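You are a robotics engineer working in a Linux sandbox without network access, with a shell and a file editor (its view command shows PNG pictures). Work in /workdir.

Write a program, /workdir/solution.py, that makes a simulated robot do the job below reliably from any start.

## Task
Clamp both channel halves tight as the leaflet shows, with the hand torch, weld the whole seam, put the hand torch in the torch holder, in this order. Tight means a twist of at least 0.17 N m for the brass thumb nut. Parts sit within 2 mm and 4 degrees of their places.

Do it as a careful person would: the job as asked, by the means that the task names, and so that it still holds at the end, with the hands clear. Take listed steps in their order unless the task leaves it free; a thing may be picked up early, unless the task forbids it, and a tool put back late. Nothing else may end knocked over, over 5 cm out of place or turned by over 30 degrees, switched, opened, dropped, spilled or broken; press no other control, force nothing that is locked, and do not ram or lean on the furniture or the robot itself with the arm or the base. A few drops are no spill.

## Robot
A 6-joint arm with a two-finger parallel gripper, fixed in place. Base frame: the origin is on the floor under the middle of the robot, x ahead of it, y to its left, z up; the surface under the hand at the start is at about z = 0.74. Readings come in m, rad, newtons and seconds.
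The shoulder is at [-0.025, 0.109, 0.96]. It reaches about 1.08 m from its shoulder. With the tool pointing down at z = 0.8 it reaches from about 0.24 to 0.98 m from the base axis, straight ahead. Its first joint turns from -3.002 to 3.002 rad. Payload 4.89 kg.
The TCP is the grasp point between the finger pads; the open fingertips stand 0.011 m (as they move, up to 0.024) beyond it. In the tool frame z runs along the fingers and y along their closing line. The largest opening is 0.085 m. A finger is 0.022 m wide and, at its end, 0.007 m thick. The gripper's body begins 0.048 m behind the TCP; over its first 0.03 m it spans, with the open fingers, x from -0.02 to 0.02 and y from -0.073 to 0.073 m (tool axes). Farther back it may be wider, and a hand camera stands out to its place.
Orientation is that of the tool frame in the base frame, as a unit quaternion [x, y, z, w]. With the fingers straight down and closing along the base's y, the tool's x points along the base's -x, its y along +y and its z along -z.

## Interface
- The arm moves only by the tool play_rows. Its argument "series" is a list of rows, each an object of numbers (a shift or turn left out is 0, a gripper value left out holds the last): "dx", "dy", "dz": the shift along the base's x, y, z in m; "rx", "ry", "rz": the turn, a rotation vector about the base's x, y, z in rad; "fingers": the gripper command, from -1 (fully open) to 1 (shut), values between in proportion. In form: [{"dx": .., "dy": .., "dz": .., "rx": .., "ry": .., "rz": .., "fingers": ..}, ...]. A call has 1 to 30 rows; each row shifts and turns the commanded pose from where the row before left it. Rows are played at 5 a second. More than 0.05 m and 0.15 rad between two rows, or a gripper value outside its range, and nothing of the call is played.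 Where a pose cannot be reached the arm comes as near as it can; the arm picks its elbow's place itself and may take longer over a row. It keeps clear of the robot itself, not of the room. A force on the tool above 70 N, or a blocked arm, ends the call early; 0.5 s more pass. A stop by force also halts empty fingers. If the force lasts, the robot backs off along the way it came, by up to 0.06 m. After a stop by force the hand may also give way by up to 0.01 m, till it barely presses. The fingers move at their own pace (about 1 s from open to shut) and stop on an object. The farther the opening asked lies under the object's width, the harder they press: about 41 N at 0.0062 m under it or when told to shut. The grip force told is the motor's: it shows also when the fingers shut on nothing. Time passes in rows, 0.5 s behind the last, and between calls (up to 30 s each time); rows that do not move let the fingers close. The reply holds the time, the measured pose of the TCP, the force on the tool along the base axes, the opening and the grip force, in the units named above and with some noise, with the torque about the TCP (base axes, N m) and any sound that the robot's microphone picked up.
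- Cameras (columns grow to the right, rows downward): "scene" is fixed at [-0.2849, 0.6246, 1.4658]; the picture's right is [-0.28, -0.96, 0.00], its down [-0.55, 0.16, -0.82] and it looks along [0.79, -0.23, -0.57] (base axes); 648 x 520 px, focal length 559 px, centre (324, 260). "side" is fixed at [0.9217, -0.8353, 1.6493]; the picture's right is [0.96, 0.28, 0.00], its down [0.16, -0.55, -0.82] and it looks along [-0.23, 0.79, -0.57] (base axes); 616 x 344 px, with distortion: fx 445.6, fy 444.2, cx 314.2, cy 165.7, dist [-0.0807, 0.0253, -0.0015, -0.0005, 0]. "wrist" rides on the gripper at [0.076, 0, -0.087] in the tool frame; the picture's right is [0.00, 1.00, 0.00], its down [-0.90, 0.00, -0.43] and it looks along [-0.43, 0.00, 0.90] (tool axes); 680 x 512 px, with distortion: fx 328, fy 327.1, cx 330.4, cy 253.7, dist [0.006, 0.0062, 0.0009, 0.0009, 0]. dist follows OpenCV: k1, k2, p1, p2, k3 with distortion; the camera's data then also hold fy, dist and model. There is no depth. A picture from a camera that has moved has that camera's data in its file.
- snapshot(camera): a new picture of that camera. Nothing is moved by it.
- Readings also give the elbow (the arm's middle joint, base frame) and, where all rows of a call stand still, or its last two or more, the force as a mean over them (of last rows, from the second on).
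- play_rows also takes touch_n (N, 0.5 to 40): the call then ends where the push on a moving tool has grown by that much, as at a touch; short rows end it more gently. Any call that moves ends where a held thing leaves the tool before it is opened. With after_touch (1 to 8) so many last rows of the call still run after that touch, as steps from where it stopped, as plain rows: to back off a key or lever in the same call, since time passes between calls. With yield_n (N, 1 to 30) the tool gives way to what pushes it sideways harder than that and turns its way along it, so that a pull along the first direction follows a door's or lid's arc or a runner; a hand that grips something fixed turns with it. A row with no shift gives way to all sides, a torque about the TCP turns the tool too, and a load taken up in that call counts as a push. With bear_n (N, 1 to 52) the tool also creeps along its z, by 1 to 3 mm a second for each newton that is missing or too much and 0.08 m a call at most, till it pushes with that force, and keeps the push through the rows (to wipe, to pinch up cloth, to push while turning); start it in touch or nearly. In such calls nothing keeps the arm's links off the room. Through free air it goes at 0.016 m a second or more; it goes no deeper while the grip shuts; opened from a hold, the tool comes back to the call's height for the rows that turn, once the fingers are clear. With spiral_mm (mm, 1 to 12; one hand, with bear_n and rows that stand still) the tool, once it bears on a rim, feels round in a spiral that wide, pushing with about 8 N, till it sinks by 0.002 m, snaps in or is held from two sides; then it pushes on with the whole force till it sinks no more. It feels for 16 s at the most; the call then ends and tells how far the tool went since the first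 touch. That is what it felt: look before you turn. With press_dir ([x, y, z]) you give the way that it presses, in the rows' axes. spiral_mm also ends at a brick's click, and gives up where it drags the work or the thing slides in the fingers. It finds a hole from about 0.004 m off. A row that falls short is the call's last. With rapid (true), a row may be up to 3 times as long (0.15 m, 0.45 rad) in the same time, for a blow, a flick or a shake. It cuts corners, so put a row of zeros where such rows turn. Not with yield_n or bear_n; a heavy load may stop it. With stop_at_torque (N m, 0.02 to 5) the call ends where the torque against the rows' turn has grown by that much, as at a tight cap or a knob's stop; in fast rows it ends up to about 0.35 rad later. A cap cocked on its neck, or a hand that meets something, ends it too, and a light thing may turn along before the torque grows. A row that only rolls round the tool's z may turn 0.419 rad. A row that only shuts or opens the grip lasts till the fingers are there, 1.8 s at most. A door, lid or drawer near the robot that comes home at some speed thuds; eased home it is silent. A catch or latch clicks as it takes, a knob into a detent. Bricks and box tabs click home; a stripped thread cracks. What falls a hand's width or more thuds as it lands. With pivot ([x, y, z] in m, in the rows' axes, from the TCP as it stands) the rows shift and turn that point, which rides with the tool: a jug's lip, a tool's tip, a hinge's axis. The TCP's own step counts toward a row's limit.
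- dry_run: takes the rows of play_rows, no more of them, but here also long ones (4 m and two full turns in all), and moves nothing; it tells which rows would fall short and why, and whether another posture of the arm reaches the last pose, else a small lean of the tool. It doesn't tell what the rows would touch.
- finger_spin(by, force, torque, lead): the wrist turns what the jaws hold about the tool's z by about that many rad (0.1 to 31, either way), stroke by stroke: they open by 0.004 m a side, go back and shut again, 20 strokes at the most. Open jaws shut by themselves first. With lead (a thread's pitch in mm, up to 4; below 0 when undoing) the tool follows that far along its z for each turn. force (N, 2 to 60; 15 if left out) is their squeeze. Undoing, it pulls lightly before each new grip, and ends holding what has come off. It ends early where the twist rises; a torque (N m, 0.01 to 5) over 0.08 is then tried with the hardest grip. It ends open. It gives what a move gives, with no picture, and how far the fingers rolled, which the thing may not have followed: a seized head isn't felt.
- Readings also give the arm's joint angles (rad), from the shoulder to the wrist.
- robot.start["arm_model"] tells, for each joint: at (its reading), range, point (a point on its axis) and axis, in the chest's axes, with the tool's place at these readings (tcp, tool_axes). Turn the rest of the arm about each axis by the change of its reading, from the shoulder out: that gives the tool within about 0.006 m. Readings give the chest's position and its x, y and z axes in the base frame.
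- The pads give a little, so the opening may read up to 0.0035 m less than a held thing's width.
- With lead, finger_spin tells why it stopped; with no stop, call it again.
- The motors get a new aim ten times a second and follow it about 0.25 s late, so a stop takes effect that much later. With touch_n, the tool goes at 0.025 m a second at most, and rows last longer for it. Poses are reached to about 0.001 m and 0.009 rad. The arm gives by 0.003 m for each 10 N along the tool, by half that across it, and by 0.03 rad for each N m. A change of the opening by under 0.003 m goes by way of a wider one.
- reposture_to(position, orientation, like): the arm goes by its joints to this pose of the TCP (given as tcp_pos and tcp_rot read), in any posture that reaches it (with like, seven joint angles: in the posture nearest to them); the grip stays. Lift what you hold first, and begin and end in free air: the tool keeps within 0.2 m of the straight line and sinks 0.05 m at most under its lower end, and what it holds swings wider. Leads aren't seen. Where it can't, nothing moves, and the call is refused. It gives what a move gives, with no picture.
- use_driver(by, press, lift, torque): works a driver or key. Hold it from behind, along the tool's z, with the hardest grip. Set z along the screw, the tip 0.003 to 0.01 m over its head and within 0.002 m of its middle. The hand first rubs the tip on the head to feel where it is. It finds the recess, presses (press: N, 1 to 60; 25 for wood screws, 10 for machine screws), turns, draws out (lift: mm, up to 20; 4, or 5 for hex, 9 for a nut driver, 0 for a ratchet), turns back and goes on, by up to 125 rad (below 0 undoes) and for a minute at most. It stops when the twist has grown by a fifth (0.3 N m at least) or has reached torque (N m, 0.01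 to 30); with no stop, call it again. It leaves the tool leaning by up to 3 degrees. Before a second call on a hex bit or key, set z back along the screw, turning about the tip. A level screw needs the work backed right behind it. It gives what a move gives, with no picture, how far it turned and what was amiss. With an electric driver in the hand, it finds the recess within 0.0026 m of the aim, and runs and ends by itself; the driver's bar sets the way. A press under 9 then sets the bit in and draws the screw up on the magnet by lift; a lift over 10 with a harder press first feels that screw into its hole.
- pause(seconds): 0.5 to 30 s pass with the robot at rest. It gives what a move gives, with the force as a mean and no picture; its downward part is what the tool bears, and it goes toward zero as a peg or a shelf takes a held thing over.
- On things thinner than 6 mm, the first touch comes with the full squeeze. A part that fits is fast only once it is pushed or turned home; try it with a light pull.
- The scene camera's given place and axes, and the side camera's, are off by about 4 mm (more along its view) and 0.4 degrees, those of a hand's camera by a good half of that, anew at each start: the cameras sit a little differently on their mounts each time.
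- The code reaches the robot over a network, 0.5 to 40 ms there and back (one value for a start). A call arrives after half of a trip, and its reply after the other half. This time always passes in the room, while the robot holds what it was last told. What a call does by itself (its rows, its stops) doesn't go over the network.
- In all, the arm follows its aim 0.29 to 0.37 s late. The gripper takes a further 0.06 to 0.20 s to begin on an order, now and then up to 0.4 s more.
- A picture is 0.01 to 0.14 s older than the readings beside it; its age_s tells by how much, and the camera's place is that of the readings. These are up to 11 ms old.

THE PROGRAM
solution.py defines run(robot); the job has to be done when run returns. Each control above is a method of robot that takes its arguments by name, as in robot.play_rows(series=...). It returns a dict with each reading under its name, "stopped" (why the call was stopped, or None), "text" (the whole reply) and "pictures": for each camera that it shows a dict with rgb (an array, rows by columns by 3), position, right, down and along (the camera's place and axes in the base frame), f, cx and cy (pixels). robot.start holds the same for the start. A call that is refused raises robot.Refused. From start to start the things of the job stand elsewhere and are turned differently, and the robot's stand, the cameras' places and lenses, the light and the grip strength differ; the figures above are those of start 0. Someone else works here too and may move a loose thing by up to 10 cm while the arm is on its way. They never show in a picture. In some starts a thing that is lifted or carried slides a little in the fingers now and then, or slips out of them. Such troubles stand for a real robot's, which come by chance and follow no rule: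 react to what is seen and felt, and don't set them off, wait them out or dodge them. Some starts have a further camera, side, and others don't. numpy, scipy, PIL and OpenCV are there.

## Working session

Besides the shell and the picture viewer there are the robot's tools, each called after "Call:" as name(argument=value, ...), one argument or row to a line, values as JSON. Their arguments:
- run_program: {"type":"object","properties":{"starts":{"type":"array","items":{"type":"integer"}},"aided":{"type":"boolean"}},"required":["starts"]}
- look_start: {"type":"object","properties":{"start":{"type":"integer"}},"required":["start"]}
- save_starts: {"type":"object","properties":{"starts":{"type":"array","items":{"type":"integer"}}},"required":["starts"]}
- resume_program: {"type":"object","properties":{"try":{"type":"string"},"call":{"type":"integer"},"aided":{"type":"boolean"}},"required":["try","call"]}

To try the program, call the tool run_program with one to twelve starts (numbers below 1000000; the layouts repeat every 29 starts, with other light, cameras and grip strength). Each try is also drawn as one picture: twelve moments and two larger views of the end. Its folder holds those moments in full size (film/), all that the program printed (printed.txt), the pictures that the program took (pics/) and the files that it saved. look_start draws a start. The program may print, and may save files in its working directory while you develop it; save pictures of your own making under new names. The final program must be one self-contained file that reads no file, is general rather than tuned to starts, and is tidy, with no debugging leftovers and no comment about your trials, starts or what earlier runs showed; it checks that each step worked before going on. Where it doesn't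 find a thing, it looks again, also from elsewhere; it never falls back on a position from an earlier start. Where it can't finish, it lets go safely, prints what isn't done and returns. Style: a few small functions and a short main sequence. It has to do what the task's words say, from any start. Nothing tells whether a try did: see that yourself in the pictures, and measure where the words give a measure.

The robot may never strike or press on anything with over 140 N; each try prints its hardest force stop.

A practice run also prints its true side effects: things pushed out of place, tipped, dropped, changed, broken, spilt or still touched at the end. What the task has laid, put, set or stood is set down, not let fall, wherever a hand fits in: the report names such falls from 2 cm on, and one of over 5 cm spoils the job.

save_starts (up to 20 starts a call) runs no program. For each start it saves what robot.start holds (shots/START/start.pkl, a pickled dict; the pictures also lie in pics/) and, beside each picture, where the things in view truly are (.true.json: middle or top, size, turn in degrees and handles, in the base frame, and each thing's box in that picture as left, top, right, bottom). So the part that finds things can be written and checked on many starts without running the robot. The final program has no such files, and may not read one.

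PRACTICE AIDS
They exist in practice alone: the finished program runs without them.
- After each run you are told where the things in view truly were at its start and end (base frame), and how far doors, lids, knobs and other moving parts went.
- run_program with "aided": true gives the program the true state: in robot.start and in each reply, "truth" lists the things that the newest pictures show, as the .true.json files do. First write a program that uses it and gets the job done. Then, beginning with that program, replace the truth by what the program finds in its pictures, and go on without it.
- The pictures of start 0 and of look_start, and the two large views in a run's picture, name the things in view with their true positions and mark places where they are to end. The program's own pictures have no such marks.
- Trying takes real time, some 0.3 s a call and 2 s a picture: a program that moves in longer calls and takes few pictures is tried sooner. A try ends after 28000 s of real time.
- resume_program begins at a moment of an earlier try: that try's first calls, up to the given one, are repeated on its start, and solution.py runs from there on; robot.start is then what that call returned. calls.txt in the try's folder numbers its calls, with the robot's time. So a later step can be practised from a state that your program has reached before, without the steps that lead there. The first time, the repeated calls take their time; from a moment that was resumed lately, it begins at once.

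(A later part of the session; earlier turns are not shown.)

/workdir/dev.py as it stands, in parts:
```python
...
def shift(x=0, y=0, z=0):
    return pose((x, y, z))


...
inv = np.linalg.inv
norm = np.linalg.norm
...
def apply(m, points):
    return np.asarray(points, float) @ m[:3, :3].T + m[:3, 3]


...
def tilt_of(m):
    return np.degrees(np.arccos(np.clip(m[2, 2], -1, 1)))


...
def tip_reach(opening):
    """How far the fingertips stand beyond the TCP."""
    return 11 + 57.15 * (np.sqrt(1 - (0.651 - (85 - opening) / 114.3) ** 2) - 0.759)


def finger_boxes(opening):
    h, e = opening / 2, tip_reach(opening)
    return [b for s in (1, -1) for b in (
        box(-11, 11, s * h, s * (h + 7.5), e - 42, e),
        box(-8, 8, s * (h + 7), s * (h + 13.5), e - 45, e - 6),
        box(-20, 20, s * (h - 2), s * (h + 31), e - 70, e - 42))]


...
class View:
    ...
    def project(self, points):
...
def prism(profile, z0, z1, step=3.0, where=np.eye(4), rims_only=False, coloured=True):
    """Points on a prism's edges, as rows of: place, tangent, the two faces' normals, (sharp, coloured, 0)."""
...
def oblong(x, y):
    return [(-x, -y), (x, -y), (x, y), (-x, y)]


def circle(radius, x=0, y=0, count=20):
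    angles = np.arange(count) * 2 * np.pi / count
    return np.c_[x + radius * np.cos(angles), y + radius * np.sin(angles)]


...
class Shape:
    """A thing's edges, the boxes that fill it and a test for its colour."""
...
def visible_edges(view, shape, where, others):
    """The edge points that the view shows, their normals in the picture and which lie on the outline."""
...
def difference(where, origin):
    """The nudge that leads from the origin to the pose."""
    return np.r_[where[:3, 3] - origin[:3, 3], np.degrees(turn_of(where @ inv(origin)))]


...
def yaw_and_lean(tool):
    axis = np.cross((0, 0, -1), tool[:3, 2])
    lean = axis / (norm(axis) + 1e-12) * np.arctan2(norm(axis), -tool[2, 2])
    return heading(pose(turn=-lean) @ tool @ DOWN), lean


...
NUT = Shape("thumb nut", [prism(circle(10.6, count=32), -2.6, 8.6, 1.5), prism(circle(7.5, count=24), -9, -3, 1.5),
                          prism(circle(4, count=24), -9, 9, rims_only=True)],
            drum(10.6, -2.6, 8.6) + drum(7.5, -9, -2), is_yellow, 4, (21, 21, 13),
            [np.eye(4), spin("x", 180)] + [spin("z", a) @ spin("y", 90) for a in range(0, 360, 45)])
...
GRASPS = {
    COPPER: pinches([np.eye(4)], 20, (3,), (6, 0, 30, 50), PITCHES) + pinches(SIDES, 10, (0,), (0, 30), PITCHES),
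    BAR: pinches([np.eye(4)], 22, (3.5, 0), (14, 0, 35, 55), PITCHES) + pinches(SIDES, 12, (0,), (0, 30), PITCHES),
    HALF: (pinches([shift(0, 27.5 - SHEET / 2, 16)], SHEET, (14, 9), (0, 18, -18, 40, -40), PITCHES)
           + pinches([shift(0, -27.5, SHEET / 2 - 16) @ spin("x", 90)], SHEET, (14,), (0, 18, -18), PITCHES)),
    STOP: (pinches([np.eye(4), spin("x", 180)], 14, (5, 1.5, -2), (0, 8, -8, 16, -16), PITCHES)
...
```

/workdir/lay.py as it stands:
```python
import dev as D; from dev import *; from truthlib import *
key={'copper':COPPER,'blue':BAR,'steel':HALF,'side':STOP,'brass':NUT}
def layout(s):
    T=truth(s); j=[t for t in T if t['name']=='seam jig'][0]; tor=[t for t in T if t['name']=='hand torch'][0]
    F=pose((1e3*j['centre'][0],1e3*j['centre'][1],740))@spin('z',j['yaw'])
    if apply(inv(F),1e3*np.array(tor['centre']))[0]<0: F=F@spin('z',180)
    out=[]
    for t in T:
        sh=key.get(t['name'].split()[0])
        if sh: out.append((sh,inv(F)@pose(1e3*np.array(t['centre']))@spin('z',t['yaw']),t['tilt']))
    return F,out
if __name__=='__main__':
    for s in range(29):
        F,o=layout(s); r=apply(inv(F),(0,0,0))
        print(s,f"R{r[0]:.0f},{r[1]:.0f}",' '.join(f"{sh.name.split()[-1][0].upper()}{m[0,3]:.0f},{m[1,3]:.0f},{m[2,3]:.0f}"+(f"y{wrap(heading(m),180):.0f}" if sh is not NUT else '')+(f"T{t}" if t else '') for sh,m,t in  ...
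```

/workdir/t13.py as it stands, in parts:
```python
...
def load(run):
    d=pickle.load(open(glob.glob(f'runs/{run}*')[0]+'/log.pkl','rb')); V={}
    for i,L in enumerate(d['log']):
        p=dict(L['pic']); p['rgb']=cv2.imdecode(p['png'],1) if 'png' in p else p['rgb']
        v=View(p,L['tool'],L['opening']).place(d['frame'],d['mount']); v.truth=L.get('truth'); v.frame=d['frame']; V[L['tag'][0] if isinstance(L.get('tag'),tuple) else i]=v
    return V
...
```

```bash
cd /workdir; cat v/fake.txt; cut -c1-330 runs/019_start43/full.txt | grep -v "align" | head -170
```

```text
0 cpu 9 sim 59 
    thumb nut [-4. -4. 14.] 0 lean [ 0. -0.  0.] 22 31 to [ -40. -210.    9.] 0
    FAIL seat a side stop: no free way
1 cpu 31 sim 759 
    thumb nut [-87.  -1.  16.] 15 lean [23. 16.  0.] 22 27 to [-280. -150.    9.] 0
    side stop [476.  47.  15.] 0 lean [12.  3.  0.] 14 30 to [ 400. -240.   16.] 0
    hold-down bar [-216. -291.    6.] 0 lean [-18.  16.   0.] 22 38 to [-160. -210.    6.] 0
2 cpu 43 sim 889 
    thumb nut [-62.  -1.  16.] 15 lean [-1.  3.  0.] 22 38 to [ 160. -270.    9.] 0
    side stop [291. -15.  15.] 0 lean [  4. -27.   0.] 60 69 to [ 280. -210.   16.] 0
    thumb nut [167. -13.  11.] 90 lean [ -2. -15.  -0.] 18 34 to [ 280. -240.   11.] 90
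    thumb nut [ 280. -240.   11.] 90 lean [-35. -28.  -0.] 22 38 to [ 280. -240.    9.] 0
    thumb nut [163.  54.  11.] 90 lean [ 0. -0.  0.] 18 27 to [ 280. -240.   10.] 90
    thumb nut [ 280. -240.   10.] 90 lean [-36.  -1.  -0.] 22 38 to [ 280. -240.    9.] 3
    thumb nut [400. -87.   9.] 0 lean [11. 24.  0.] 22 38 to [ 400. -240.    9.] 0
3 cpu 20 sim 730 
    thumb nut [ 347. -120.    9.] 0 lean [27. -4.  0.] 22 38 to [ 360. -240.    9.] 0
    thumb nut [409. -39.   9.] 0 lean [ 3. 18.  0.] 22 38 to [ 440. -210.    9.] 0
4 cpu 20 sim 715 
    thumb nut [ 367. -129.    9.] 0 lean [ 22. -16.   0.] 22 31 to [ 320. -240.    9.] 0
5 cpu 9 sim 81 
    thumb nut [-39.  -1.  16.] 15 lean [1. 3. 0.] 22 38 to [  40. -240.    9.] 0
    FAIL seat a side stop: the side stop cannot be reached
6 cpu 24 sim 775 
    thumb nut [-67. 108.  11.] 90 lean [15. -1.  0.] 18 34 to [-240. -150.   11.] 90
    thumb nut [-240. -150.   11.] 90 lean [ -2. -45.  -0.] 22 38 to [-240. -150.    9.] 0
    thumb nut [301. -96.   9.] 0 lean [ 10. -25.   0.] 22 38 to [ 240. -210.    9.] 0
7 cpu 17 sim 714 
    thumb nut [407. -16.   9.] 0 lean [ 6. 17.  0.] 22 38 to [ 440. -210.    9.] 0
8 cpu 16 sim 709 
    thumb nut [ 40. 224.   9.] 0 lean [18.  1.  0.] 22 38 to [  40. -210.    9.] 0
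9 cpu 26 sim 786 
    thumb nut [-9. -9. 16.] 90 lean [0. 0. 0.] 18 34 to [ 160. -210.   10.] 90
    thumb nut [ 160. -210.   10.] 90 lean [  6. -26.   0.] 22 38 to [ 160. -210.   10.] 12
10 cpu 17 sim 704 
11 cpu 28 sim 782 
    thumb nut [166. -77.  11.] 90 lean [ -2. -15.  -0.] 18 34 to [ 160. -210.   11.] 90
    thumb nut [ 160. -210.   11.] 90 lean [27. -4.  0.] 22 38 to [ 160. -210.   10.] 12
    thumb nut [288.  50.   9.] 0 lean [ -0. -27.  -0.] 22 31 to [ 160. -210.    9.] 0
12 cpu 22 sim 800 
    channel half [ -93. -280.   16.] 0 lean [-1. 12.  0.] 3 19 to [  40. -240.   16.] 0
    thumb nut [299. -91.  11.] 90 lean [  5. -30.   0.] 18 34 to [ 240. -210.   10.] 90
    thumb nut [ 240. -210.   10.] 90 lean [36.  6.  0.] 22 38 to [ 240. -210.    9.] 3
    thumb nut [418. -12.   9.] 0 lean [12. 13.  0.] 22 38 to [ 320. -240.    9.] 0
13 cpu 4 sim 47 
    FAIL seat a side stop: the side stop cannot be reached
14 cpu 15 sim 694 
15 cpu 21 sim 748 
    thumb nut [ 390. -108.    9.] 0 lean [25. 10.  0.] 22 38 to [ 440. -210.    9.] 0
    thumb nut [413.  11.   9.] 0 lean [14. 11.  0.] 22 38 to [ 440. -210.    9.] 0
16 cpu 24 sim 768 
    thumb nut [-6. 12. 16.] 90 lean [ 0. -0.  0.] 18 34 to [ 120. -210.   10.] 90
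    thumb nut [ 120. -210.   10.] 90 lean [-45.  -5.  -0.] 22 38 to [ 120. -210.    9.] 0
17 cpu 19 sim 739 
    thumb nut [162.  37.  11.] 90 lean [-0. -0. -0.] 18 34 to [ -80. -210.   10.] 90
    thumb nut [ -80. -210.   10.] 90 lean [-45.   1.   0.] 22 38 to [ -80. -210.    9.] 0
18 cpu 21 sim 787 
    side stop [443.  45.  15.] 0 lean [ 9. -0.  0.] 60 76 to [ 400. -240.   15.] 0
    thumb nut [ 297. -100.   11.] 90 lean [ -3. -30.  -0.] 18 34 to [ 240. -210.   10.] 90
    thumb nut [ 240. -210.   10.] 90 lean [36. -4.  0.] 22 38 to [ 240. -210.    9.] 3
19 cpu 17 sim 703 
[13] jig 0.96 [-1.11  1.86  2.39 -0.23  0.13 -0.38]
[29] discover copper backing bar 0 0.98 [  0.11 134.56  17.  ] -0.02 0.00
[29] discover hold-down bar 0 0.83 [-279.91   64.59   18.  ] -0.20 0.00
[29] discover hold-down bar 0 0.83 [-279.69  116.49   18.  ] -0.12 0.00
[29] discover channel half 0 0.75 [-233.06 -151.12   16.  ] 113.49 0.00
[29] discover channel half 0 0.79 [-262.88  -14.3    16.  ] -0.26 0.00
[29] discover side stop 0 0.94 [  34.63 -118.77   15.5 ] -3.31 0.00
[29] discover side stop 0 0.98 [ 377.26 -177.94   15.5 ] 112.84 0.00
[29] discover thumb nut 0 0.77 [-105.96 -137.88    9.  ] -0.00 0.00
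[29] discover thumb nut 0 0.85 [ 197.92 -179.14    9.  ] 0.00 0.00
[29] discover thumb nut 0 0.80 [433.25  20.58   9.  ] 0.00 0.00
[29] discover thumb nut 0 0.82 [  90.93 -156.1     9.  ] 0.00 0.00
[29] == checkpoint seat a copper backing bar cpu 29.22 wall 84.12 sim 46.40
[31] still there copper backing bar [ 0.27  1.1  -0.   -0.    0.    0.02] 0.95
[33] at grasp [-0.37 -0.09  0.88  0.12 -0.18 -0.03] [ 0.07  0.21 -0.2 ]
[35] lifted 20.20 [-0.35 -0.08 -4.5 ] 36.70
[37] in hand [-0.43 -0.97 -0.33 -0.   -0.33  0.32] 0.85 0.52
[39]   > play_rows {'bear_n': 10, 'spiral_mm': 3} t 85.90 F [0.9, 0.1, -1.9] M [-0.06, -0.13, -0.02] w 0.02 | the tool went since the first touch: [-0.0003, 0.0009, -0.0054] / stopped in row 5: it sank and bears again, or is held from two sides; the commanded pose is now the measured one
[39] guided [ 0.25  0.65  4.93  0.03 -1.92  0.21] [-0.1  -0.79  2.59]
[42] in hand [ 0.43 -0.11 -0.    0.   -0.   -0.19] 0.90 0.90
[44]   > play_rows {'bear_n': 10, 'spiral_mm': 6} t 94.30 F [-0.3, 0.2, -0.4] M [-0.15, -0.12, -0.03] w 0.02 | the tool went since the first touch: [-0.0001, 0.0, -0.0099] / stopped in row 5: it sank and bears again, or is held from two sides; the commanded pose is now the measured one
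[44] guided [-0.44  0.11 -0.19  0.23  0.02  0.02] [ 0.36 -0.87  2.61]
[47] seated [-0.2  -0.12 -0.   -0.    0.   -0.04] 0.92 [-0.48 -0.11 -1.71 -0.01 -0.68 -0.07]
[47] == checkpoint seat a side stop cpu 30.83 wall 136.24 sim 98.10
[49] still there side stop [-0.3   0.42  0.    0.    0.   -0.23] 0.96
[54] at grasp [ 0.07  0.54 -0.73  0.03  0.03  0.38] [-0.85  0.28 -1.4 ]
[56] lifted 14.00 [ 0.85 -0.14 -0.2 ] 36.60
[58] in hand [ 0.19 -0.6   0.   -0.   -0.    1.33] 0.74 0.74
[62]   > play_rows {'bear_n': 10, 'spiral_mm': 3} t 120.30 F [0.4, 1.1, 1.5] M [-0.06, -0.05, 0.01] w 0.01 | the tool went since the first touch: [0.0002, 0.001, -0.0078] / stopped in row 5: it sank and bears again, or is held from two sides; the commanded pose is now the measured one
[62] guided [ 0.06  1.08 -0.55  0.32  0.13  0.91] [-0.55 -0.16  4.52]
[65] seated [-0.2   0.32  0.   -0.    0.   -0.03] 0.79 [-0.07  0.33 -0.55 -0.01  0.31  0.03]
[65] == checkpoint seat a side stop cpu 32.08 wall 164.90 sim 123.60
[67] still there side stop [-0.41 -0.34  0.    0.    0.   -0.09] 0.97
[69] at grasp [ 0.65 -0.15  0.81  0.37 -0.1   0.11] [0.14 0.42 0.3 ]
[71] lifted 14.00 [-0.28  0.28 -1.7 ] 36.00
[73] in hand [ 1.43 -0.98 -1.06  0.01 -0.72  0.67] 0.81 0.72
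[78]   > play_rows {'bear_n': 10, 'spiral_mm': 3} t 152.00 F [0.8, -0.4, 1.4] M [0.05, 0.03, -0.02] w 0.01 | the tool went since the first touch: [0.001, 0.0001, -0.0083] / stopped in row 5: it sank and bears again, or is held from two sides; the commanded pose is now the measured one
[78] guided [-0.04  0.57 -1.19  0.06 -0.47  0.16] [ 0.23 -1.15  5.3 ]
[81] seated [-0.7   0.05  0.   -0.   -0.   -0.33] 0.80 [-0.34  0.05 -0.74 -0.01 -0.56 -0.33]
[81] == checkpoint seat a channel half cpu 33.59 wall 200.84 sim 155.30
[83] still there channel half [ 0.12  0.17  0.   -0.    0.    0.06] 0.86
[88] at grasp [ 1.03 -0.82  0.44 -0.08 -0.01  0.17] [ 0.5   0.78 -0.3 ]
[90] lifted 3.10 [-0.57 -0.85 -2.7 ] 32.20
[92] in hand [-0.61  1.22 -0.   -0.   -0.    0.15] 0.92 0.92
[95]   > play_rows {'touch_n': 3} t 180.80 F [-0.9, -0.3, -3.5] M [0.0, -0.01, -0.03] w 0.00 | stopped in row 5: the force on the tool changed by as much as was asked; the commanded pose now lies on the row's line, as far along as the tool got
[96]   > play_rows {'touch_n': 6} t 183.30 F [-0.3, 0.3, -3.0] M [0.01, 0.0, 0.0] w 0.00 | stopped in row 9: the force on the tool changed by as much as was asked; the commanded pose now lies on the row's line, as far along as the tool got
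[96] laid [ 0.48  0.87  0.31 -0.26  0.02 -0.05]
[96] guided [ 0.48  0.87  0.31 -0.26  0.02 -0.05] [-0.42 -0.   -3.  ]
[99] seated [0.32 0.54 0.   0.   0.   0.11] 0.94 [0.36 0.58 0.73 0.01 0.28 0.1 ]
[99] == checkpoint seat a channel half cpu 34.81 wall 237.11 sim 186.60
[101] still there channel half [-0.1  -0.41  0.    0.   -0.    0.05] 0.96
[103] at grasp [ 0.69  0.99 -0.13 -0.08 -0.01 -0.16] [ 0.99 -0.   -0.3 ]
[105] lifted 2.80 [-0.28  0.28 -2.5 ] 32.60
[107] in hand [ 1.47  1.06 -0.05 -0.04  0.14 -0.22] 0.59 0.30
[112]   > play_rows {'touch_n': 6} t 209.70 F [2.4, -0.1, -1.7] M [0.04, 0.01, -0.03] w 0.00 | stopped in row 9: the force on the tool changed by as much as was asked; the commanded pose now lies on the row's line, as far along as the tool got
[112] laid [-0.16 -0.09  1.26  0.02  0.43 -0.1 ]
[112] guided [-0.16 -0.09  1.26  0.02  0.43 -0.1 ] [ 1.77  1.62 -1.7 ]
[115] seated [-0.24  0.01  0.    0.    0.   -0.07] 0.76 [-0.43  0.11  1.32  0.51 -0.53 -0.07]
[115] == checkpoint seat a hold-down bar cpu 36.44 wall 271.12 sim 212.70
[117] still there hold-down bar [ 0.11 -0.01  0.    0.    0.    0.17] 0.81
[120] at grasp [ 0.03  0.07  0.33  0.37 -0.2  -0.  ] [-0.64 -0.07  0.6 ]
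[122] lifted 22.00 [ 0.85  0.14 -2.6 ] 37.20
[125] in hand [-1.03 -1.15 -0.    0.   -0.   -0.09] 0.82 0.82
[130]   > play_rows {'bear_n': 10, 'spiral_mm': 3} t 246.60 F [-0.4, -0.7, -0.7] M [-0.1, -0.04, -0.03] w 0.02 | the tool went since the first touch: [-0.0005, 0.0009, -0.0001] / stopped in row 5: it sank and bears again, or is held from two sides; the commanded pose is now the measured one
[130] guided [-0.89  1.02  0.14  0.11 -0.66 -0.74] [0.42 0.01 4.83]
[133] seated [-0.93  0.86  0.    0.   -0.   -0.18] 0.90 [-1.19  0.87 -0.44 -0.   -0.32 -0.19]
[133] == checkpoint seat a hold-down bar cpu 37.95 wall 319.55 sim 249.60
[135] still there hold-down bar [ 0.09  0.13  0.    0.   -0.    0.07] 0.88
[140] at grasp [ 0.85 -0.41  0.16  0.01 -0.22 -0.09] [-0.85  0.57 -0.9 ]
[142] lifted 22.00 [ 0.07 -0.07 -1.1 ] 36.70
[145] in hand [-0.8  -1.29  0.    0.    0.   -0.03] 0.77 0.77
[148]   > play_rows {'bear_n': 10, 'spiral_mm': 3} t 286.10 F [0.8, -1.1, 0.9] M [-0.05, -0.04, -0.02] w 0.02 | the tool went since the first touch: [0.0004, 0.0018, -0.0001] / stopped in row 5: it sank and bears again, or is held from two sides; the commanded pose is now the measured one
[148] guided [-1.14  1.29  0.75 -0.24 -0.43  0.29] [0.11 0.04 4.85]
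[151] seated [-1.07  0.96  0.   -0.   -0.   -0.02] 0.92 [-1.09  0.96  0.04 -0.   -0.04 -0.03]
[151] == checkpoint screw on a thumb nut cpu 39.48 wall 364.67 sim 289.40
[153] inspect thumb nut [-106.17 -137.86    9.  ] 0.00 0.77
[155] still there thumb nut [-0.04  0.38 -0.    0.   -0.    0.  ] 0.76
[158] at grasp [-0.36 -0.91 -0.07 -0.08 -0.01 -0.08] [ 0.14  0.14 -0.2 ]
[160] lifted 21.80 [-0.64  0.35 -0.5 ] 36.80
[162] in hand [10.42  0.82 -8.65  0.   -8.26 -0.  ] 0.54 0.23
[167]   > play_rows {'bear_n': 10, 'spiral_mm': 3} t 330.60 F [0.4, 0.1, 3.1] M [0.05, 0.0, -0.04] w 0.02 | the tool went since the first touch: [0.0033, -0.0043, -0.0091] / stopped in row 5: it sank and bears again, or is held from two sides; the commanded pose is now the measured one
[167] guided [  7.43   0.61 -10.32   0.    -0.14   0.15] [0.61 0.   6.85]
[170] in hand [ 1.95  0.44 -2.18  0.    0.77  0.  ] 0.53 0.47
[172]   > play_rows {'bear_n': 10, 'spiral_mm': 5} t 343.40 F [-1.3, -0.7, 3.9] M [0.0, 0.0, 0.01] w 0.02 | the tool went since the first touch: [0.0032, -0.0045, -0.0078] / stopped in row 5: it sank and bears again, or is held from two sides; the commanded pose is now the measured one
[172] guided [  7.29   1.33 -14.26   0.65  -0.32   0.54] [ 1.07 -0.02  5.89]
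[173] TROUBLE the nut does not find its stud
[177] in hand [ 0.36 -0.59 -0.    0.   -0.   -0.  ] 0.57 0.57
[178] set down [ 0.48  0.4  -6.49  0.08 -0.15  0.21] [-0.14 -0.71  0.6 ]
[183] inspect thumb nut [ 321.08 -235.36    9.  ] 0.00 0.67
[186] inspect thumb nut [ 321.   -235.31    9.  ] 0.00 0.68
[192] still there thumb nut [ 0.68 -0.66  0.    0.    0.    0.  ] 0.71
[192] still there thumb nut [ 1.62  0.28 -0.    0.    0.   -0.  ] 0.82
[192] still there thumb nut [ 0.14 -0.49  0.   -0.   -0.   -0.  ] 0.76
[194] inspect thumb nut [  90.9  -155.89    9.  ] 0.00 0.79
[196] still there thumb nut [-0.28 -0.12 -0.    0.   -0.    0.  ] 0.79
[200] at grasp [ 0.27 -0.23 -0.01 -0.02  0.09 -0.09] [-0.14 -0.57 -0.1 ]
[202] lifted 21.90 [ 0.14  0.42 -0.5 ] 36.70
[204] in hand [ 6.47  0.96 -4.29 -0.01 -4.27  0.  ] 0.53 0.17
[206]   > play_rows {'bear_n': 10, 'spiral_mm': 3} t 435.60 F [15.7, 4.8, 4.1] M [0.02, -0.26, -0.04] w 0.02 | the tool went since the first touch: [-0.0029, 0.0009, -0.0027]
[206] guided [-2.15 -0.66  1.21 -0.15  0.79  1.61] [-0.58  0.04  6.69]
[209] in hand [-1.06  0.11 -7.    0.   -1.37 -0.  ] 0.46 0.12
[211]   > play_rows {} t 441.80 F [0.4, 1.1, 0.2] M [-0.02, -0.01, -0.01] w 0.00 | stopped in row 2: the held thing left the tool; the commanded pose is now the measured one
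[211] TROUBLE the hand met something
[219] still there thumb nut [-0.03  0.28 -0.    0.    0.    0.  ] 0.74
[219] still there thumb nut [-0.27  0.09 -0.    0.    0.   -0.  ] 0.82
[219] discover thumb nut 0 0.76 [105.1   24.    46.19] 0.42 0.51
[221] inspect thumb nut [104.93  23.56  46.57] 2.71 0.71
[223] inspect thumb nut [105.13  24.12  46.11] 0.46 0.68
[225] still there thumb nut [-0.14  0.11 -0.    0.    0.    0.  ] 0.76
[228] at grasp [ 0.18  0.4  -0.16 -0.01 -0.11  0.12] [0.85 0.28 0.3 ]
[230]   > play_rows {} t 497.80 F [0.9, -1.0, 0.6] M [-0.01, 0.02, -0.02] w 0.00 | stopped in row 5: the held thing left the tool; the commanded pose is now the measured one
[230] lifted 0.00 [ 1.34 -0.07  0.6 ] 28.80
[230] TROUBLE the thumb nut is not in the fingers
[238] still there thumb nut [-0.34  0.01  0.    0.    0.    0.  ] 0.74
[238] still there thumb nut [-0.54 -0.16  0.    0.    0.    0.  ] 0.82
[238] discover thumb nut 0 0.73 [104.6   23.6   46.53] -0.05 3.06
[240] inspect thumb nut [104.47  23.79  46.53] 2.30 0.72
[242] inspect thumb nut [105.04  23.86  46.28] 0.86 0.68
[244] still there thumb nut [-0.4   0.41 -0.   -0.    0.    0.  ] 0.75
[249] at grasp [-0.1   0.49  0.16  0.19 -0.1   0.11] [-0.64 -0.21 -0.4 ]
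[251]   > play_rows {} t 556.60 F [-0.5, 0.1, 0.5] M [0.01, -0.02, -0.01] w 0.00 | stopped in row 5: the held thing left the tool; the commanded pose is now the measured one
[251] lifted 0.00 [-0.42 -0.28  0.5 ] 29.60
[251] TROUBLE the thumb nut is not in the fingers
[259] still there thumb nut [ 0.32 -0.14  0.    0.    0.    0.  ] 0.69
[259] still there thumb nut [ 0.74  0.25 -0.    0.    0.   -0.  ] 0.81
[259] discover thumb nut 0 0.76 [104.86  23.67  46.5 ] -0.08 2.84
[261] inspect thumb nut [104.72  23.84  46.26] 2.61 0.73
[263] inspect thumb nut [104.73  24.16  46.02] 1.71 0.71
[265] still there thumb nut [-0.03 -0.15 -0.   -0.   -0.    0.  ] 0.76
[268] at grasp [-0.06 -0.74  0.84 -0.06 -0.06  0.01] [ 0.14 -0.28  0.  ]
[270]   > play_rows {} t 610.10 F [0.0, -1.2, -0.5] M [-0.02, 0.02, -0.03] w 0.00 | stopped in row 5: the held thing left the tool; the commanded pose is now the measured one
[270] lifted 0.00 [ 0.85 -0.85 -0.5 ] 30.00
[270] TROUBLE the thumb nut is not in the fingers
[278] still there thumb nut [-0.12  0.17  0.    0.    0.    0.  ] 0.72
[278] still there thumb nut [-0.53 -0.19  0.    0.    0.    0.  ] 0.80
[278] discover thumb nut 0 0.75 [104.63  23.75  46.52] -0.18 3.32
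[280] inspect thumb nut [104.65  23.72  46.53] 3.03 0.72
[282] inspect thumb nut [104.77  23.93  46.06] 3.16 0.67
[284] still there thumb nut [-0.29  0.09 -0.    0.   -0.   -0.  ] 0.74
[286] at grasp [-0.04  0.27  0.72  0.07 -0.22  0.  ] [ 0.  -0.  -0.1]
[288]   > play_rows {} t 665.90 F [0.9, -0.4, 0.0] M [0.02, 0.01, 0.0] w 0.00 | stopped in row 5: the held thing left the tool; the commanded pose is now the measured one
[288] lifted 0.00 [ 0.92  0.35 -0.  ] 27.40
[288] TROUBLE the thumb nut is not in the fingers
[296] still there thumb nut [-0.01  0.    0.    0.    0.    0.  ] 0.71
[296] still there thumb nut [0.02 0.12 0.   0.   0.   0.  ] 0.80
[296] discover thumb nut 0 0.74 [104.78  23.55  46.61] -0.13 3.06
[298] inspect thumb nut [104.72  23.69  46.7 ] 1.30 0.73
[300] inspect thumb nut [105.11  24.42  46.27] 3.38 0.68
[302] still there thumb nut [-0.26 -0.11 -0.   -0.    0.   -0.  ] 0.74
[306] at grasp [-0.59  0.42  0.02 -0.2  -0.07  0.04] [-0.14 -1.27 -0.3 ]
[308]   > play_rows {} t 720.60 F [-0.2, -0.8, -0.6] M [0.0, 0.01, -0.01] w 0.00 | stopped in row 5: the held thing left the tool; the commanded pose is now the measured one
[308] lifted 0.00 [ 0.42 -0.71 -0.6 ] 27.50
[308] TROUBLE the thumb nut is not in the fingers
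[316] still there thumb nut [ 0.05 -0.15  0.    0.    0.    0.  ] 0.75
[316] still there thumb nut [ 0.36 -0.2  -0.    0.    0.   -0.  ] 0.85
[316] discover thumb nut 0 0.75 [105.    23.72  46.35] -0.23 2.08
[318] inspect thumb nut [104.96  23.57  46.39] 2.45 0.72
[320] inspect thumb nut [104.8   23.81  46.35] 2.33 0.69
[322] still there thumb nut [-0.04  0.31 -0.    0.    0.   -0.  ] 0.76
[324] at grasp [-0.43  0.72  0.11  0.32  0.01 -0.29] [ 0.14 -0.28  0.  ]
[326]   > play_rows {} t 774.20 F [0.4, 0.2, 0.2] M [0.01, 0.02, 0.01] w 0.00 | stopped in row 5: the held thing left the tool; the commanded pose is now the measured one
[326] lifted 0.00 [0.14 0.42 0.2 ] 26.70
[326] TROUBLE the thumb nut is not in the fingers
[334] still there thumb nut [-0.17  0.04  0.    0.    0.    0.  ] 0.73
[334] still there thumb nut [-0.39 -0.05  0.    0.    0.    0.  ] 0.83
[334] discover thumb nut 0 0.73 [104.73  23.68  46.43] -0.22 2.60
[336] inspect thumb nut [104.77  23.81  46.33] 2.05 0.71
[338] inspect thumb nut [104.71  23.79  46.34] 2.34 0.68
[340] still there thumb nut [ 0.17  0.21 -0.    0.    0.   -0.  ] 0.75
[343] at grasp [-0.01  1.3   0.22  0.15  0.02 -0.1 ] [0.14 0.14 0.7 ]
```

```bash
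cd /workdir && cat show.py t13.py; cat v/fake.txt | tail -32
```

```text
import sys,glob,pickle,cv2,numpy as np
run=glob.glob(f'runs/{sys.argv[1]}*')[0]; d=pickle.load(open(run+'/log.pkl','rb')); want=[int(a) for a in sys.argv[3:]]
ims=[]
for L in d['log']:
    if L['tag'][0] in want:
        im=cv2.imdecode(L['pic']['png'],1)[:,:,::-1].copy(); cv2.putText(im,str(L['tag']),(4,20),0,0.7,(0,255,255),2); ims.append(im)
cols=int(sys.argv[2])
while len(ims)%cols: ims.append(0*ims[0])
M=np.vstack([np.hstack(ims[i:i+cols]) for i in range(0,len(ims),cols)]); k=min(1,1400/M.shape[1])
cv2.imwrite('v/a.png',cv2.resize(M,None,fx=k,fy=k,interpolation=cv2.INTER_AREA))
print([L['tag'][0] for L in d['log']])
from dev import *
from lay import layout
import pickle,glob
np.set_printoptions(precision=3,suppress=True,linewidth=200)
def load(run):
    d=pickle.load(open(glob.glob(f'runs/{run}*')[0]+'/log.pkl','rb')); V={}
    for i,L in enumerate(d['log']):
        p=dict(L['pic']); p['rgb']=cv2.imdecode(p['png'],1) if 'png' in p else p['rgb']
        v=View(p,L['tool'],L['opening']).place(d['frame'],d['mount']); v.truth=L.get('truth'); v.frame=d['frame']; V[L['tag'][0] if isinstance(L.get('tag'),tuple) else i]=v
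    return V
if __name__=='__main__':
  for run in ('005_start13','005_start2','006_start1','006_start20','006_start23','006_start24','006_start25','006_start9','007_start14','016_start39'):
    try: V=list(load(run).values())[:14]
    except Exception as e: print(run,e); continue
    F,o=layout(int(run.split('start')[1])%29); halves=[m for sh,m,t in o if sh is HALF]
    g=np.array([(x,y,0) for x in range(-75,76,5) for y in range(-20,21,4)],float)
    res=[]
    for pts in (np.vstack([g*(1.6,.5,1)+(0,j*58,15) for j in(1,-1)]),np.vstack([apply(m,g*(1,.6,1)+(0,0,-13)) for m in halves])):
        c=np.vstack([sample(v.rgb*v.gain,v.project(pts)[None])[0][v.sees(pts)] for v in V]); r,gr,b=chroma(c)
        res+=['b-r',np.percentile(b-r,(5,50,95)),'g',np.percentile(c[:,1],(5,50,95)).round(),'st',round(float(is_steel(c).mean()),2)]
    print(run,*res)
8 cpu 16 sim 709 
    thumb nut [ 40. 224.   9.] 0 lean [18.  1.  0.] 22 38 to [  40. -210.    9.] 0
9 cpu 26 sim 786 
    thumb nut [-9. -9. 16.] 90 lean [0. 0. 0.] 18 34 to [ 160. -210.   10.] 90
    thumb nut [ 160. -210.   10.] 90 lean [  6. -26.   0.] 22 38 to [ 160. -210.   10.] 12
10 cpu 17 sim 704 
11 cpu 28 sim 782 
    thumb nut [166. -77.  11.] 90 lean [ -2. -15.  -0.] 18 34 to [ 160. -210.   11.] 90
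    thumb nut [ 160. -210.   11.] 90 lean [27. -4.  0.] 22 38 to [ 160. -210.   10.] 12
    thumb nut [288.  50.   9.] 0 lean [ -0. -27.  -0.] 22 31 to [ 160. -210.    9.] 0
12 cpu 22 sim 800 
    channel half [ -93. -280.   16.] 0 lean [-1. 12.  0.] 3 19 to [  40. -240.   16.] 0
    thumb nut [299. -91.  11.] 90 lean [  5. -30.   0.] 18 34 to [ 240. -210.   10.] 90
    thumb nut [ 240. -210.   10.] 90 lean [36.  6.  0.] 22 38 to [ 240. -210.    9.] 3
    thumb nut [418. -12.   9.] 0 lean [12. 13.  0.] 22 38 to [ 320. -240.    9.] 0
13 cpu 4 sim 47 
    FAIL seat a side stop: the side stop cannot be reached
14 cpu 15 sim 694 
15 cpu 21 sim 748 
    thumb nut [ 390. -108.    9.] 0 lean [25. 10.  0.] 22 38 to [ 440. -210.    9.] 0
    thumb nut [413.  11.   9.] 0 lean [14. 11.  0.] 22 38 to [ 440. -210.    9.] 0
16 cpu 24 sim 768 
    thumb nut [-6. 12. 16.] 90 lean [ 0. -0.  0.] 18 34 to [ 120. -210.   10.] 90
    thumb nut [ 120. -210.   10.] 90 lean [-45.  -5.  -0.] 22 38 to [ 120. -210.    9.] 0
17 cpu 19 sim 739 
    thumb nut [162.  37.  11.] 90 lean [-0. -0. -0.] 18 34 to [ -80. -210.   10.] 90
    thumb nut [ -80. -210.   10.] 90 lean [-45.   1.   0.] 22 38 to [ -80. -210.    9.] 0
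18 cpu 21 sim 787 
    side stop [443.  45.  15.] 0 lean [ 9. -0.  0.] 60 76 to [ 400. -240.   15.] 0
    thumb nut [ 297. -100.   11.] 90 lean [ -3. -30.  -0.] 18 34 to [ 240. -210.   10.] 90
    thumb nut [ 240. -210.   10.] 90 lean [36. -4.  0.] 22 38 to [ 240. -210.    9.] 3
19 cpu 17 sim 703 
```

```bash
cd /workdir && cat > t15.py <<'E'
from t13 import *
V=load('019')
ims=[]
for c in (162,170,177,204,209):
    v=V[c]; im=v.rgb.astype(np.uint8).copy()
    t=v.project(v.tool[None,:3,3])[0].astype(int)
    cr=im[t[1]-70:t[1]+110,t[0]-90:t[0]+90]
    ims.append(cv2.resize(cr,None,fx=2.6,fy=2.6,interpolation=cv2.INTER_CUBIC))
ims.append(ims[0]*0)
cv2.imwrite('v/a.png',np.vstack([np.hstack(ims[:3]),np.hstack(ims[3:])])[...,::-1])
E
python3 t15.py
```

```text
(no output)
```

View /workdir/v/a.png

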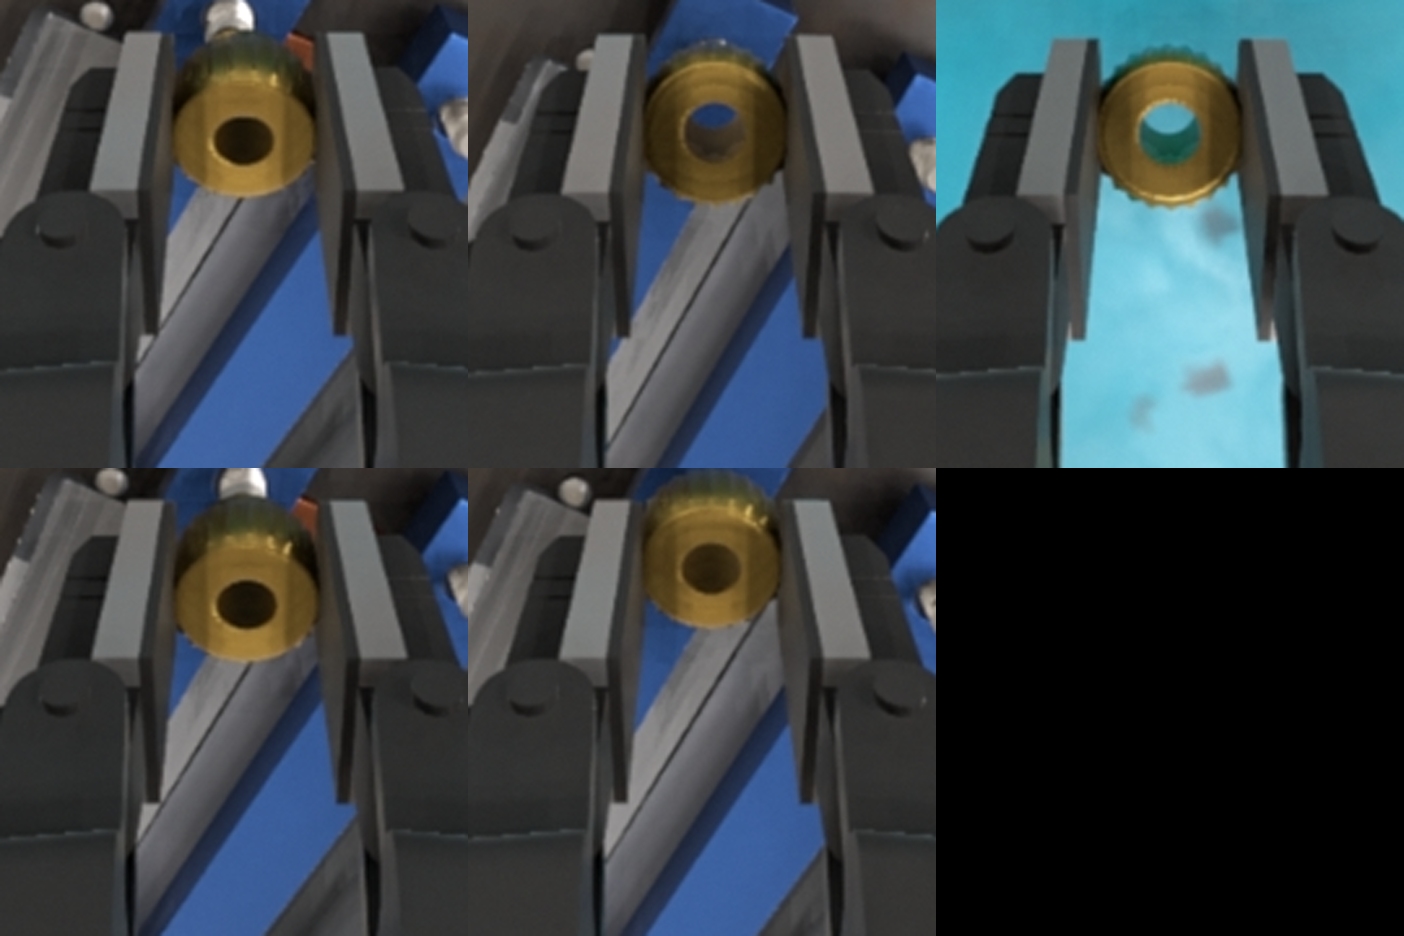

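```bash
cd /workdir && ps aux | grep fake | head; cat > t15.py <<'E'
from t13 import *
V=load('019')
def draw(v,shape,where,im,col,o,k):
    l,p,n,out=visible_edges(v,shape,where,())
    for q in p: cv2.circle(im,tuple(((q-o+0.5)*k).astype(int)),1,col,-1)
ims=[]
for c,g,at in ((162,158,(-106.2,-137.5,9)),(204,200,(90.7,-156,9))):
    v=V[c]
    tr=[t for t in v.truth if 'nut' in str(t)] if v.truth else None
    print(tr)
    t=v.project(v.tool[None,:3,3])[0].astype(int); o=t-(90,80)
    cr=v.rgb.astype(np.uint8)[o[1]:o[1]+140,o[0]:o[0]+180]; k=3.8
    im=cv2.resize(cr,None,fx=k,fy=k,interpolation=cv2.INTER_CUBIC)
    gr=[g for g in GRASPS[NUT] if g.cost==0 and tilt_of(g.hold)>179][0]
    exp=v.tool@inv(gr.hold); print(exp[:3,3],v.tool[:3,3])
    draw(v,NUT,exp,im,(255,0,0),o,k); ims.append(im)
cv2.imwrite('v/a.png',np.hstack(ims)[...,::-1])
E
python3 t15.py
```

```text
agent     4151  0.0  0.0   4320  2656 ?        S    22:36   0:00 grep fake
[{'name': 'brass thumb nut', 'centre': [0.495, 0.225, 0.749], 'size': [0.022, 0.022, 0.018], 'yaw': -32.0, 'tilt': 0, 'foot_top_z': [0.74, 0.758]}, {'name': 'brass thumb nut', 'centre': [0.554, 0.133, 0.749], 'size': [0.022, 0.022, 0.018], 'yaw': 62.0, 'tilt': 0, 'foot_top_z': [0.74, 0.758]}, {'name': 'brass thumb nut', 'centre': [0.628, 0.341, 0.792], 'size': [0.022, 0.022, 0.018], 'yaw': -86.0, 'tilt': 0, 'foot_top_z': [0.783, 0.801]}, {'name': 'brass thumb nut', 'centre': [0.862, 0.108, 0.749], 'size': [0.022, 0.022, 0.018], 'yaw': -57.0, 'tilt': 0, 'foot_top_z': [0.74, 0.758]}]
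[105.912  23.154  51.648] [105.798  23.107  74.135]
[{'name': 'brass thumb nut', 'centre': [0.631, 0.342, 0.795], 'size': [0.022, 0.022, 0.018], 'yaw': 99.0, 'tilt': 0, 'foot_top_z': [0.785, 0.804]}, {'name': 'brass thumb nut', 'centre': [0.554, 0.133, 0.749], 'size': [0.022, 0.022, 0.018], 'yaw': 62.0, 'tilt': 0, 'foot_top_z': [0.74, 0.758]}, {'name': 'brass thumb nut', 'centre': [0.602, 0.006, 0.749], 'size': [0.022, 0.022, 0.018], 'yaw': -50.0, 'tilt': 0, 'foot_top_z': [0.74, 0.758]}, {'name': 'brass thumb nut', 'centre': [0.862, 0.108, 0.749], 'size': [0.022, 0.022, 0.018], 'yaw': -57.0, 'tilt': 0, 'foot_top_z': [0.74, 0.758]}]
[106.028  25.334  54.345] [106.014  25.302  76.832]
```

View /workdir/v/a.png

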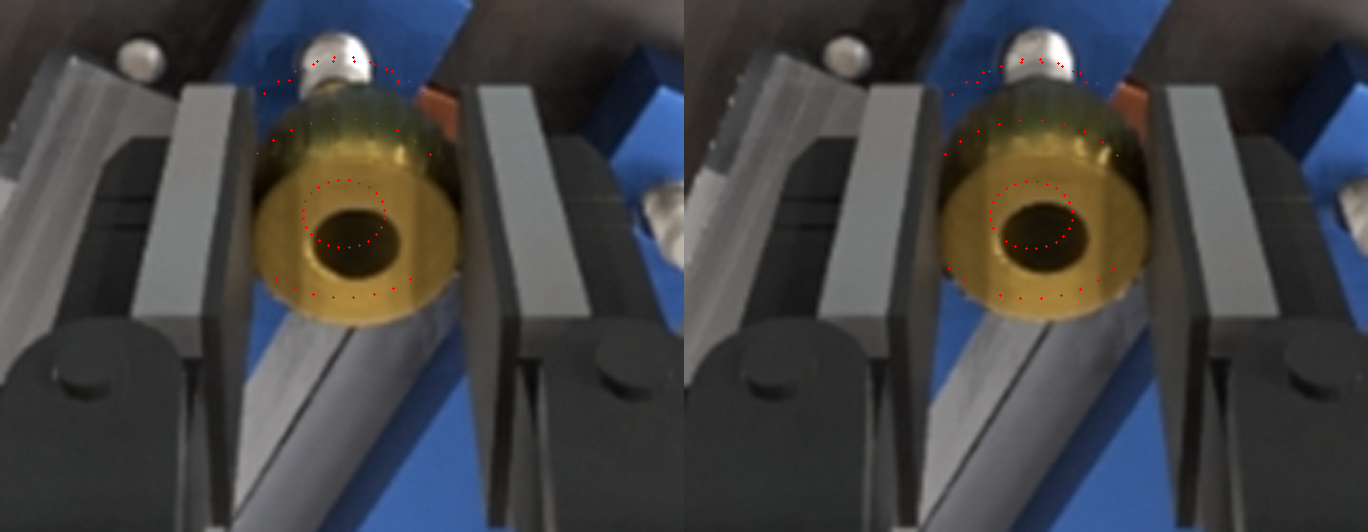

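```bash
cd /workdir && pkill -f fake.py; cat > t16.py <<'E'
from t13 import *
V=load('019')
F,o=layout(14); print(difference(V[162].frame,F))
for c in sorted(V):
    v=V[c]
    if c<150 or c>230: continue
    ts=[apply(inv(v.frame),1000*np.array(t['centre'])) for t in v.truth if 'nut' in t['name']]
    t=min(ts,key=lambda p:norm(p-v.tool[:3,3]))
    print(c,'nut',t.round(1),'in tool',apply(inv(v.tool),t).round(1),'yaw',round(yaw_and_lean(v.tool)[0]),v.opening)
E
python3 t16.py; grep -n "^\[15[3-9]\]\|^\[16[0-2]\]" runs/019*/full.txt | cut -c1-200; cat lay.py
```

```text
[-1.501 -0.325  0.052  0.062 -0.048  0.111]
151 nut [-106.2 -136.4    9.1] in tool [  90.7 -115.5   96.9] yaw 0 27.099999999999998
153 nut [-106.2 -136.4    9.1] in tool [-26.2   0.8  37.9] yaw 0 84.8
155 nut [-106.2 -136.4    9.1] in tool [-1.3 -0.3 81.2] yaw 90 37.900000000000006
162 nut [103.4  21.7  51.9] in tool [-2.9  0.3 22.2] yaw -154 21.8
170 nut [109.8  28.   63.9] in tool [-3.3 -0.1 21. ] yaw -154 21.0
177 nut [ 322.8 -231.2   36.3] in tool [-3.3  0.  20.1] yaw -109 21.0
181 nut [ 321.4 -234.1    9.3] in tool [-6.9 -0.8 87.2] yaw -109 38.5
183 nut [ 321.4 -234.1    9.3] in tool [-22.4   2.   37.6] yaw -60 84.8
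186 nut [ 321.4 -234.1    9.3] in tool [-12.3   0.3  46.4] yaw 150 84.8
188 nut [  91.  -154.4    9.2] in tool [130.1 117.1 167.2] yaw 120 84.8
190 nut [  91.  -154.4    9.2] in tool [ 53.9 174.6 167.7] yaw 150 84.8
192 nut [  91.  -154.4    9.2] in tool [ 104.4 -145.6  168.7] yaw 30 84.8
194 nut [  91.  -154.4    9.2] in tool [-26.8   0.7  37.9] yaw 30 84.8
196 nut [  91.  -154.4    9.2] in tool [-1.5 -0.5 81.6] yaw 75 38.0
204 nut [104.8  24.5  54.9] in tool [-1.5  0.2 21.9] yaw -154 21.9
209 nut [105.5  25.2  45.9] in tool [ 0.6  0.  27.6] yaw -154 21.3
215 nut [105.5  25.2  45.9] in tool [-17.1   0.3 131.1] yaw 120 84.7
217 nut [105.5  25.2  45.9] in tool [-17.9  -0.2 131.6] yaw 150 84.7
219 nut [105.5  25.2  45.9] in tool [-12.    3.3 131.7] yaw 30 84.7
221 nut [105.5  25.2  45.9] in tool [-29.2  -0.5  38.8] yaw 60 84.7
223 nut [105.5  25.2  45.9] in tool [-12.3   1.5  48.2] yaw -30 84.7
225 nut [105.5  25.2  45.9] in tool [-0.8 -0.  83.1] yaw 75 37.900000000000006
111:[153] inspect thumb nut [-106.17 -137.86    9.  ] 0.00 0.77
112:[155] still there thumb nut [-0.04  0.38 -0.    0.   -0.    0.  ] 0.76
113:[156] align [ 0.56  0.74  0.43 -0.08 -0.01 -0.08]
114:[157] align [ 0.28 -0.25  0.33  0.03 -0.05 -0.08]
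115:[158] at grasp [-0.36 -0.91 -0.07 -0.08 -0.01 -0.08] [ 0.14  0.14 -0.2 ]
116:[160] lifted 21.80 [-0.64  0.35 -0.5 ] 36.80
117:[162] in hand [10.42  0.82 -8.65  0.   -8.26 -0.  ] 0.54 0.23
import dev as D; from dev import *; from truthlib import *
key={'copper':COPPER,'blue':BAR,'steel':HALF,'side':STOP,'brass':NUT}
def layout(s):
    T=truth(s); j=[t for t in T if t['name']=='seam jig'][0]; tor=[t for t in T if t['name']=='hand torch'][0]
    F=pose((1e3*j['centre'][0],1e3*j['centre'][1],740))@spin('z',j['yaw'])
    if apply(inv(F),1e3*np.array(tor['centre']))[0]<0: F=F@spin('z',180)
    out=[]
    for t in T:
        sh=key.get(t['name'].split()[0])
        if sh: out.append((sh,inv(F)@pose(1e3*np.array(t['centre']))@spin('z',t['yaw']),t['tilt']))
    return F,out
if __name__=='__main__':
    for s in range(29):
        F,o=layout(s); r=apply(inv(F),(0,0,0))
        print(s,f"R{r[0]:.0f},{r[1]:.0f}",' '.join(f"{sh.name.split()[-1][0].upper()}{m[0,3]:.0f},{m[1,3]:.0f},{m[2,3]:.0f}"+(f"y{wrap(heading(m),180):.0f}" if sh is not NUT else '')+(f"T{t}" if t else '') for sh,m,t in o if sh is not COPPER))
```

```bash
cd /workdir && cat > t17.py <<'E'
from t13 import *
ims=[]
for run in ('019','016','005_start2','006_start9'):
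    V=load(run); v=list(V.values())[1]
    o=np.array([190,270]); k=4.6
    cr=v.rgb.astype(np.uint8)[o[1]:o[1]+140,o[0]:o[0]+300]
    im=cv2.resize(cr,None,fx=k,fy=k,interpolation=cv2.INTER_CUBIC)
    sh=Shape('f',[prism(oblong(11,3.75),tip_reach(85)-38,tip_reach(85),1,shift(y=s*46.25)) for s in (1,-1)],finger_boxes(85)[::3],None)
    v.hand=[]
    l,p,n,out=visible_edges(v,sh,v.tool,())
    for q in p: cv2.circle(im,tuple(((q-o+0.5)*k).astype(int)),1,(255,0,0),-1)
    ims.append(im)
cv2.imwrite('v/a.png',np.vstack(ims[:2])[...,::-1])
E
python3 t17.py
```

```text
(no output)
```

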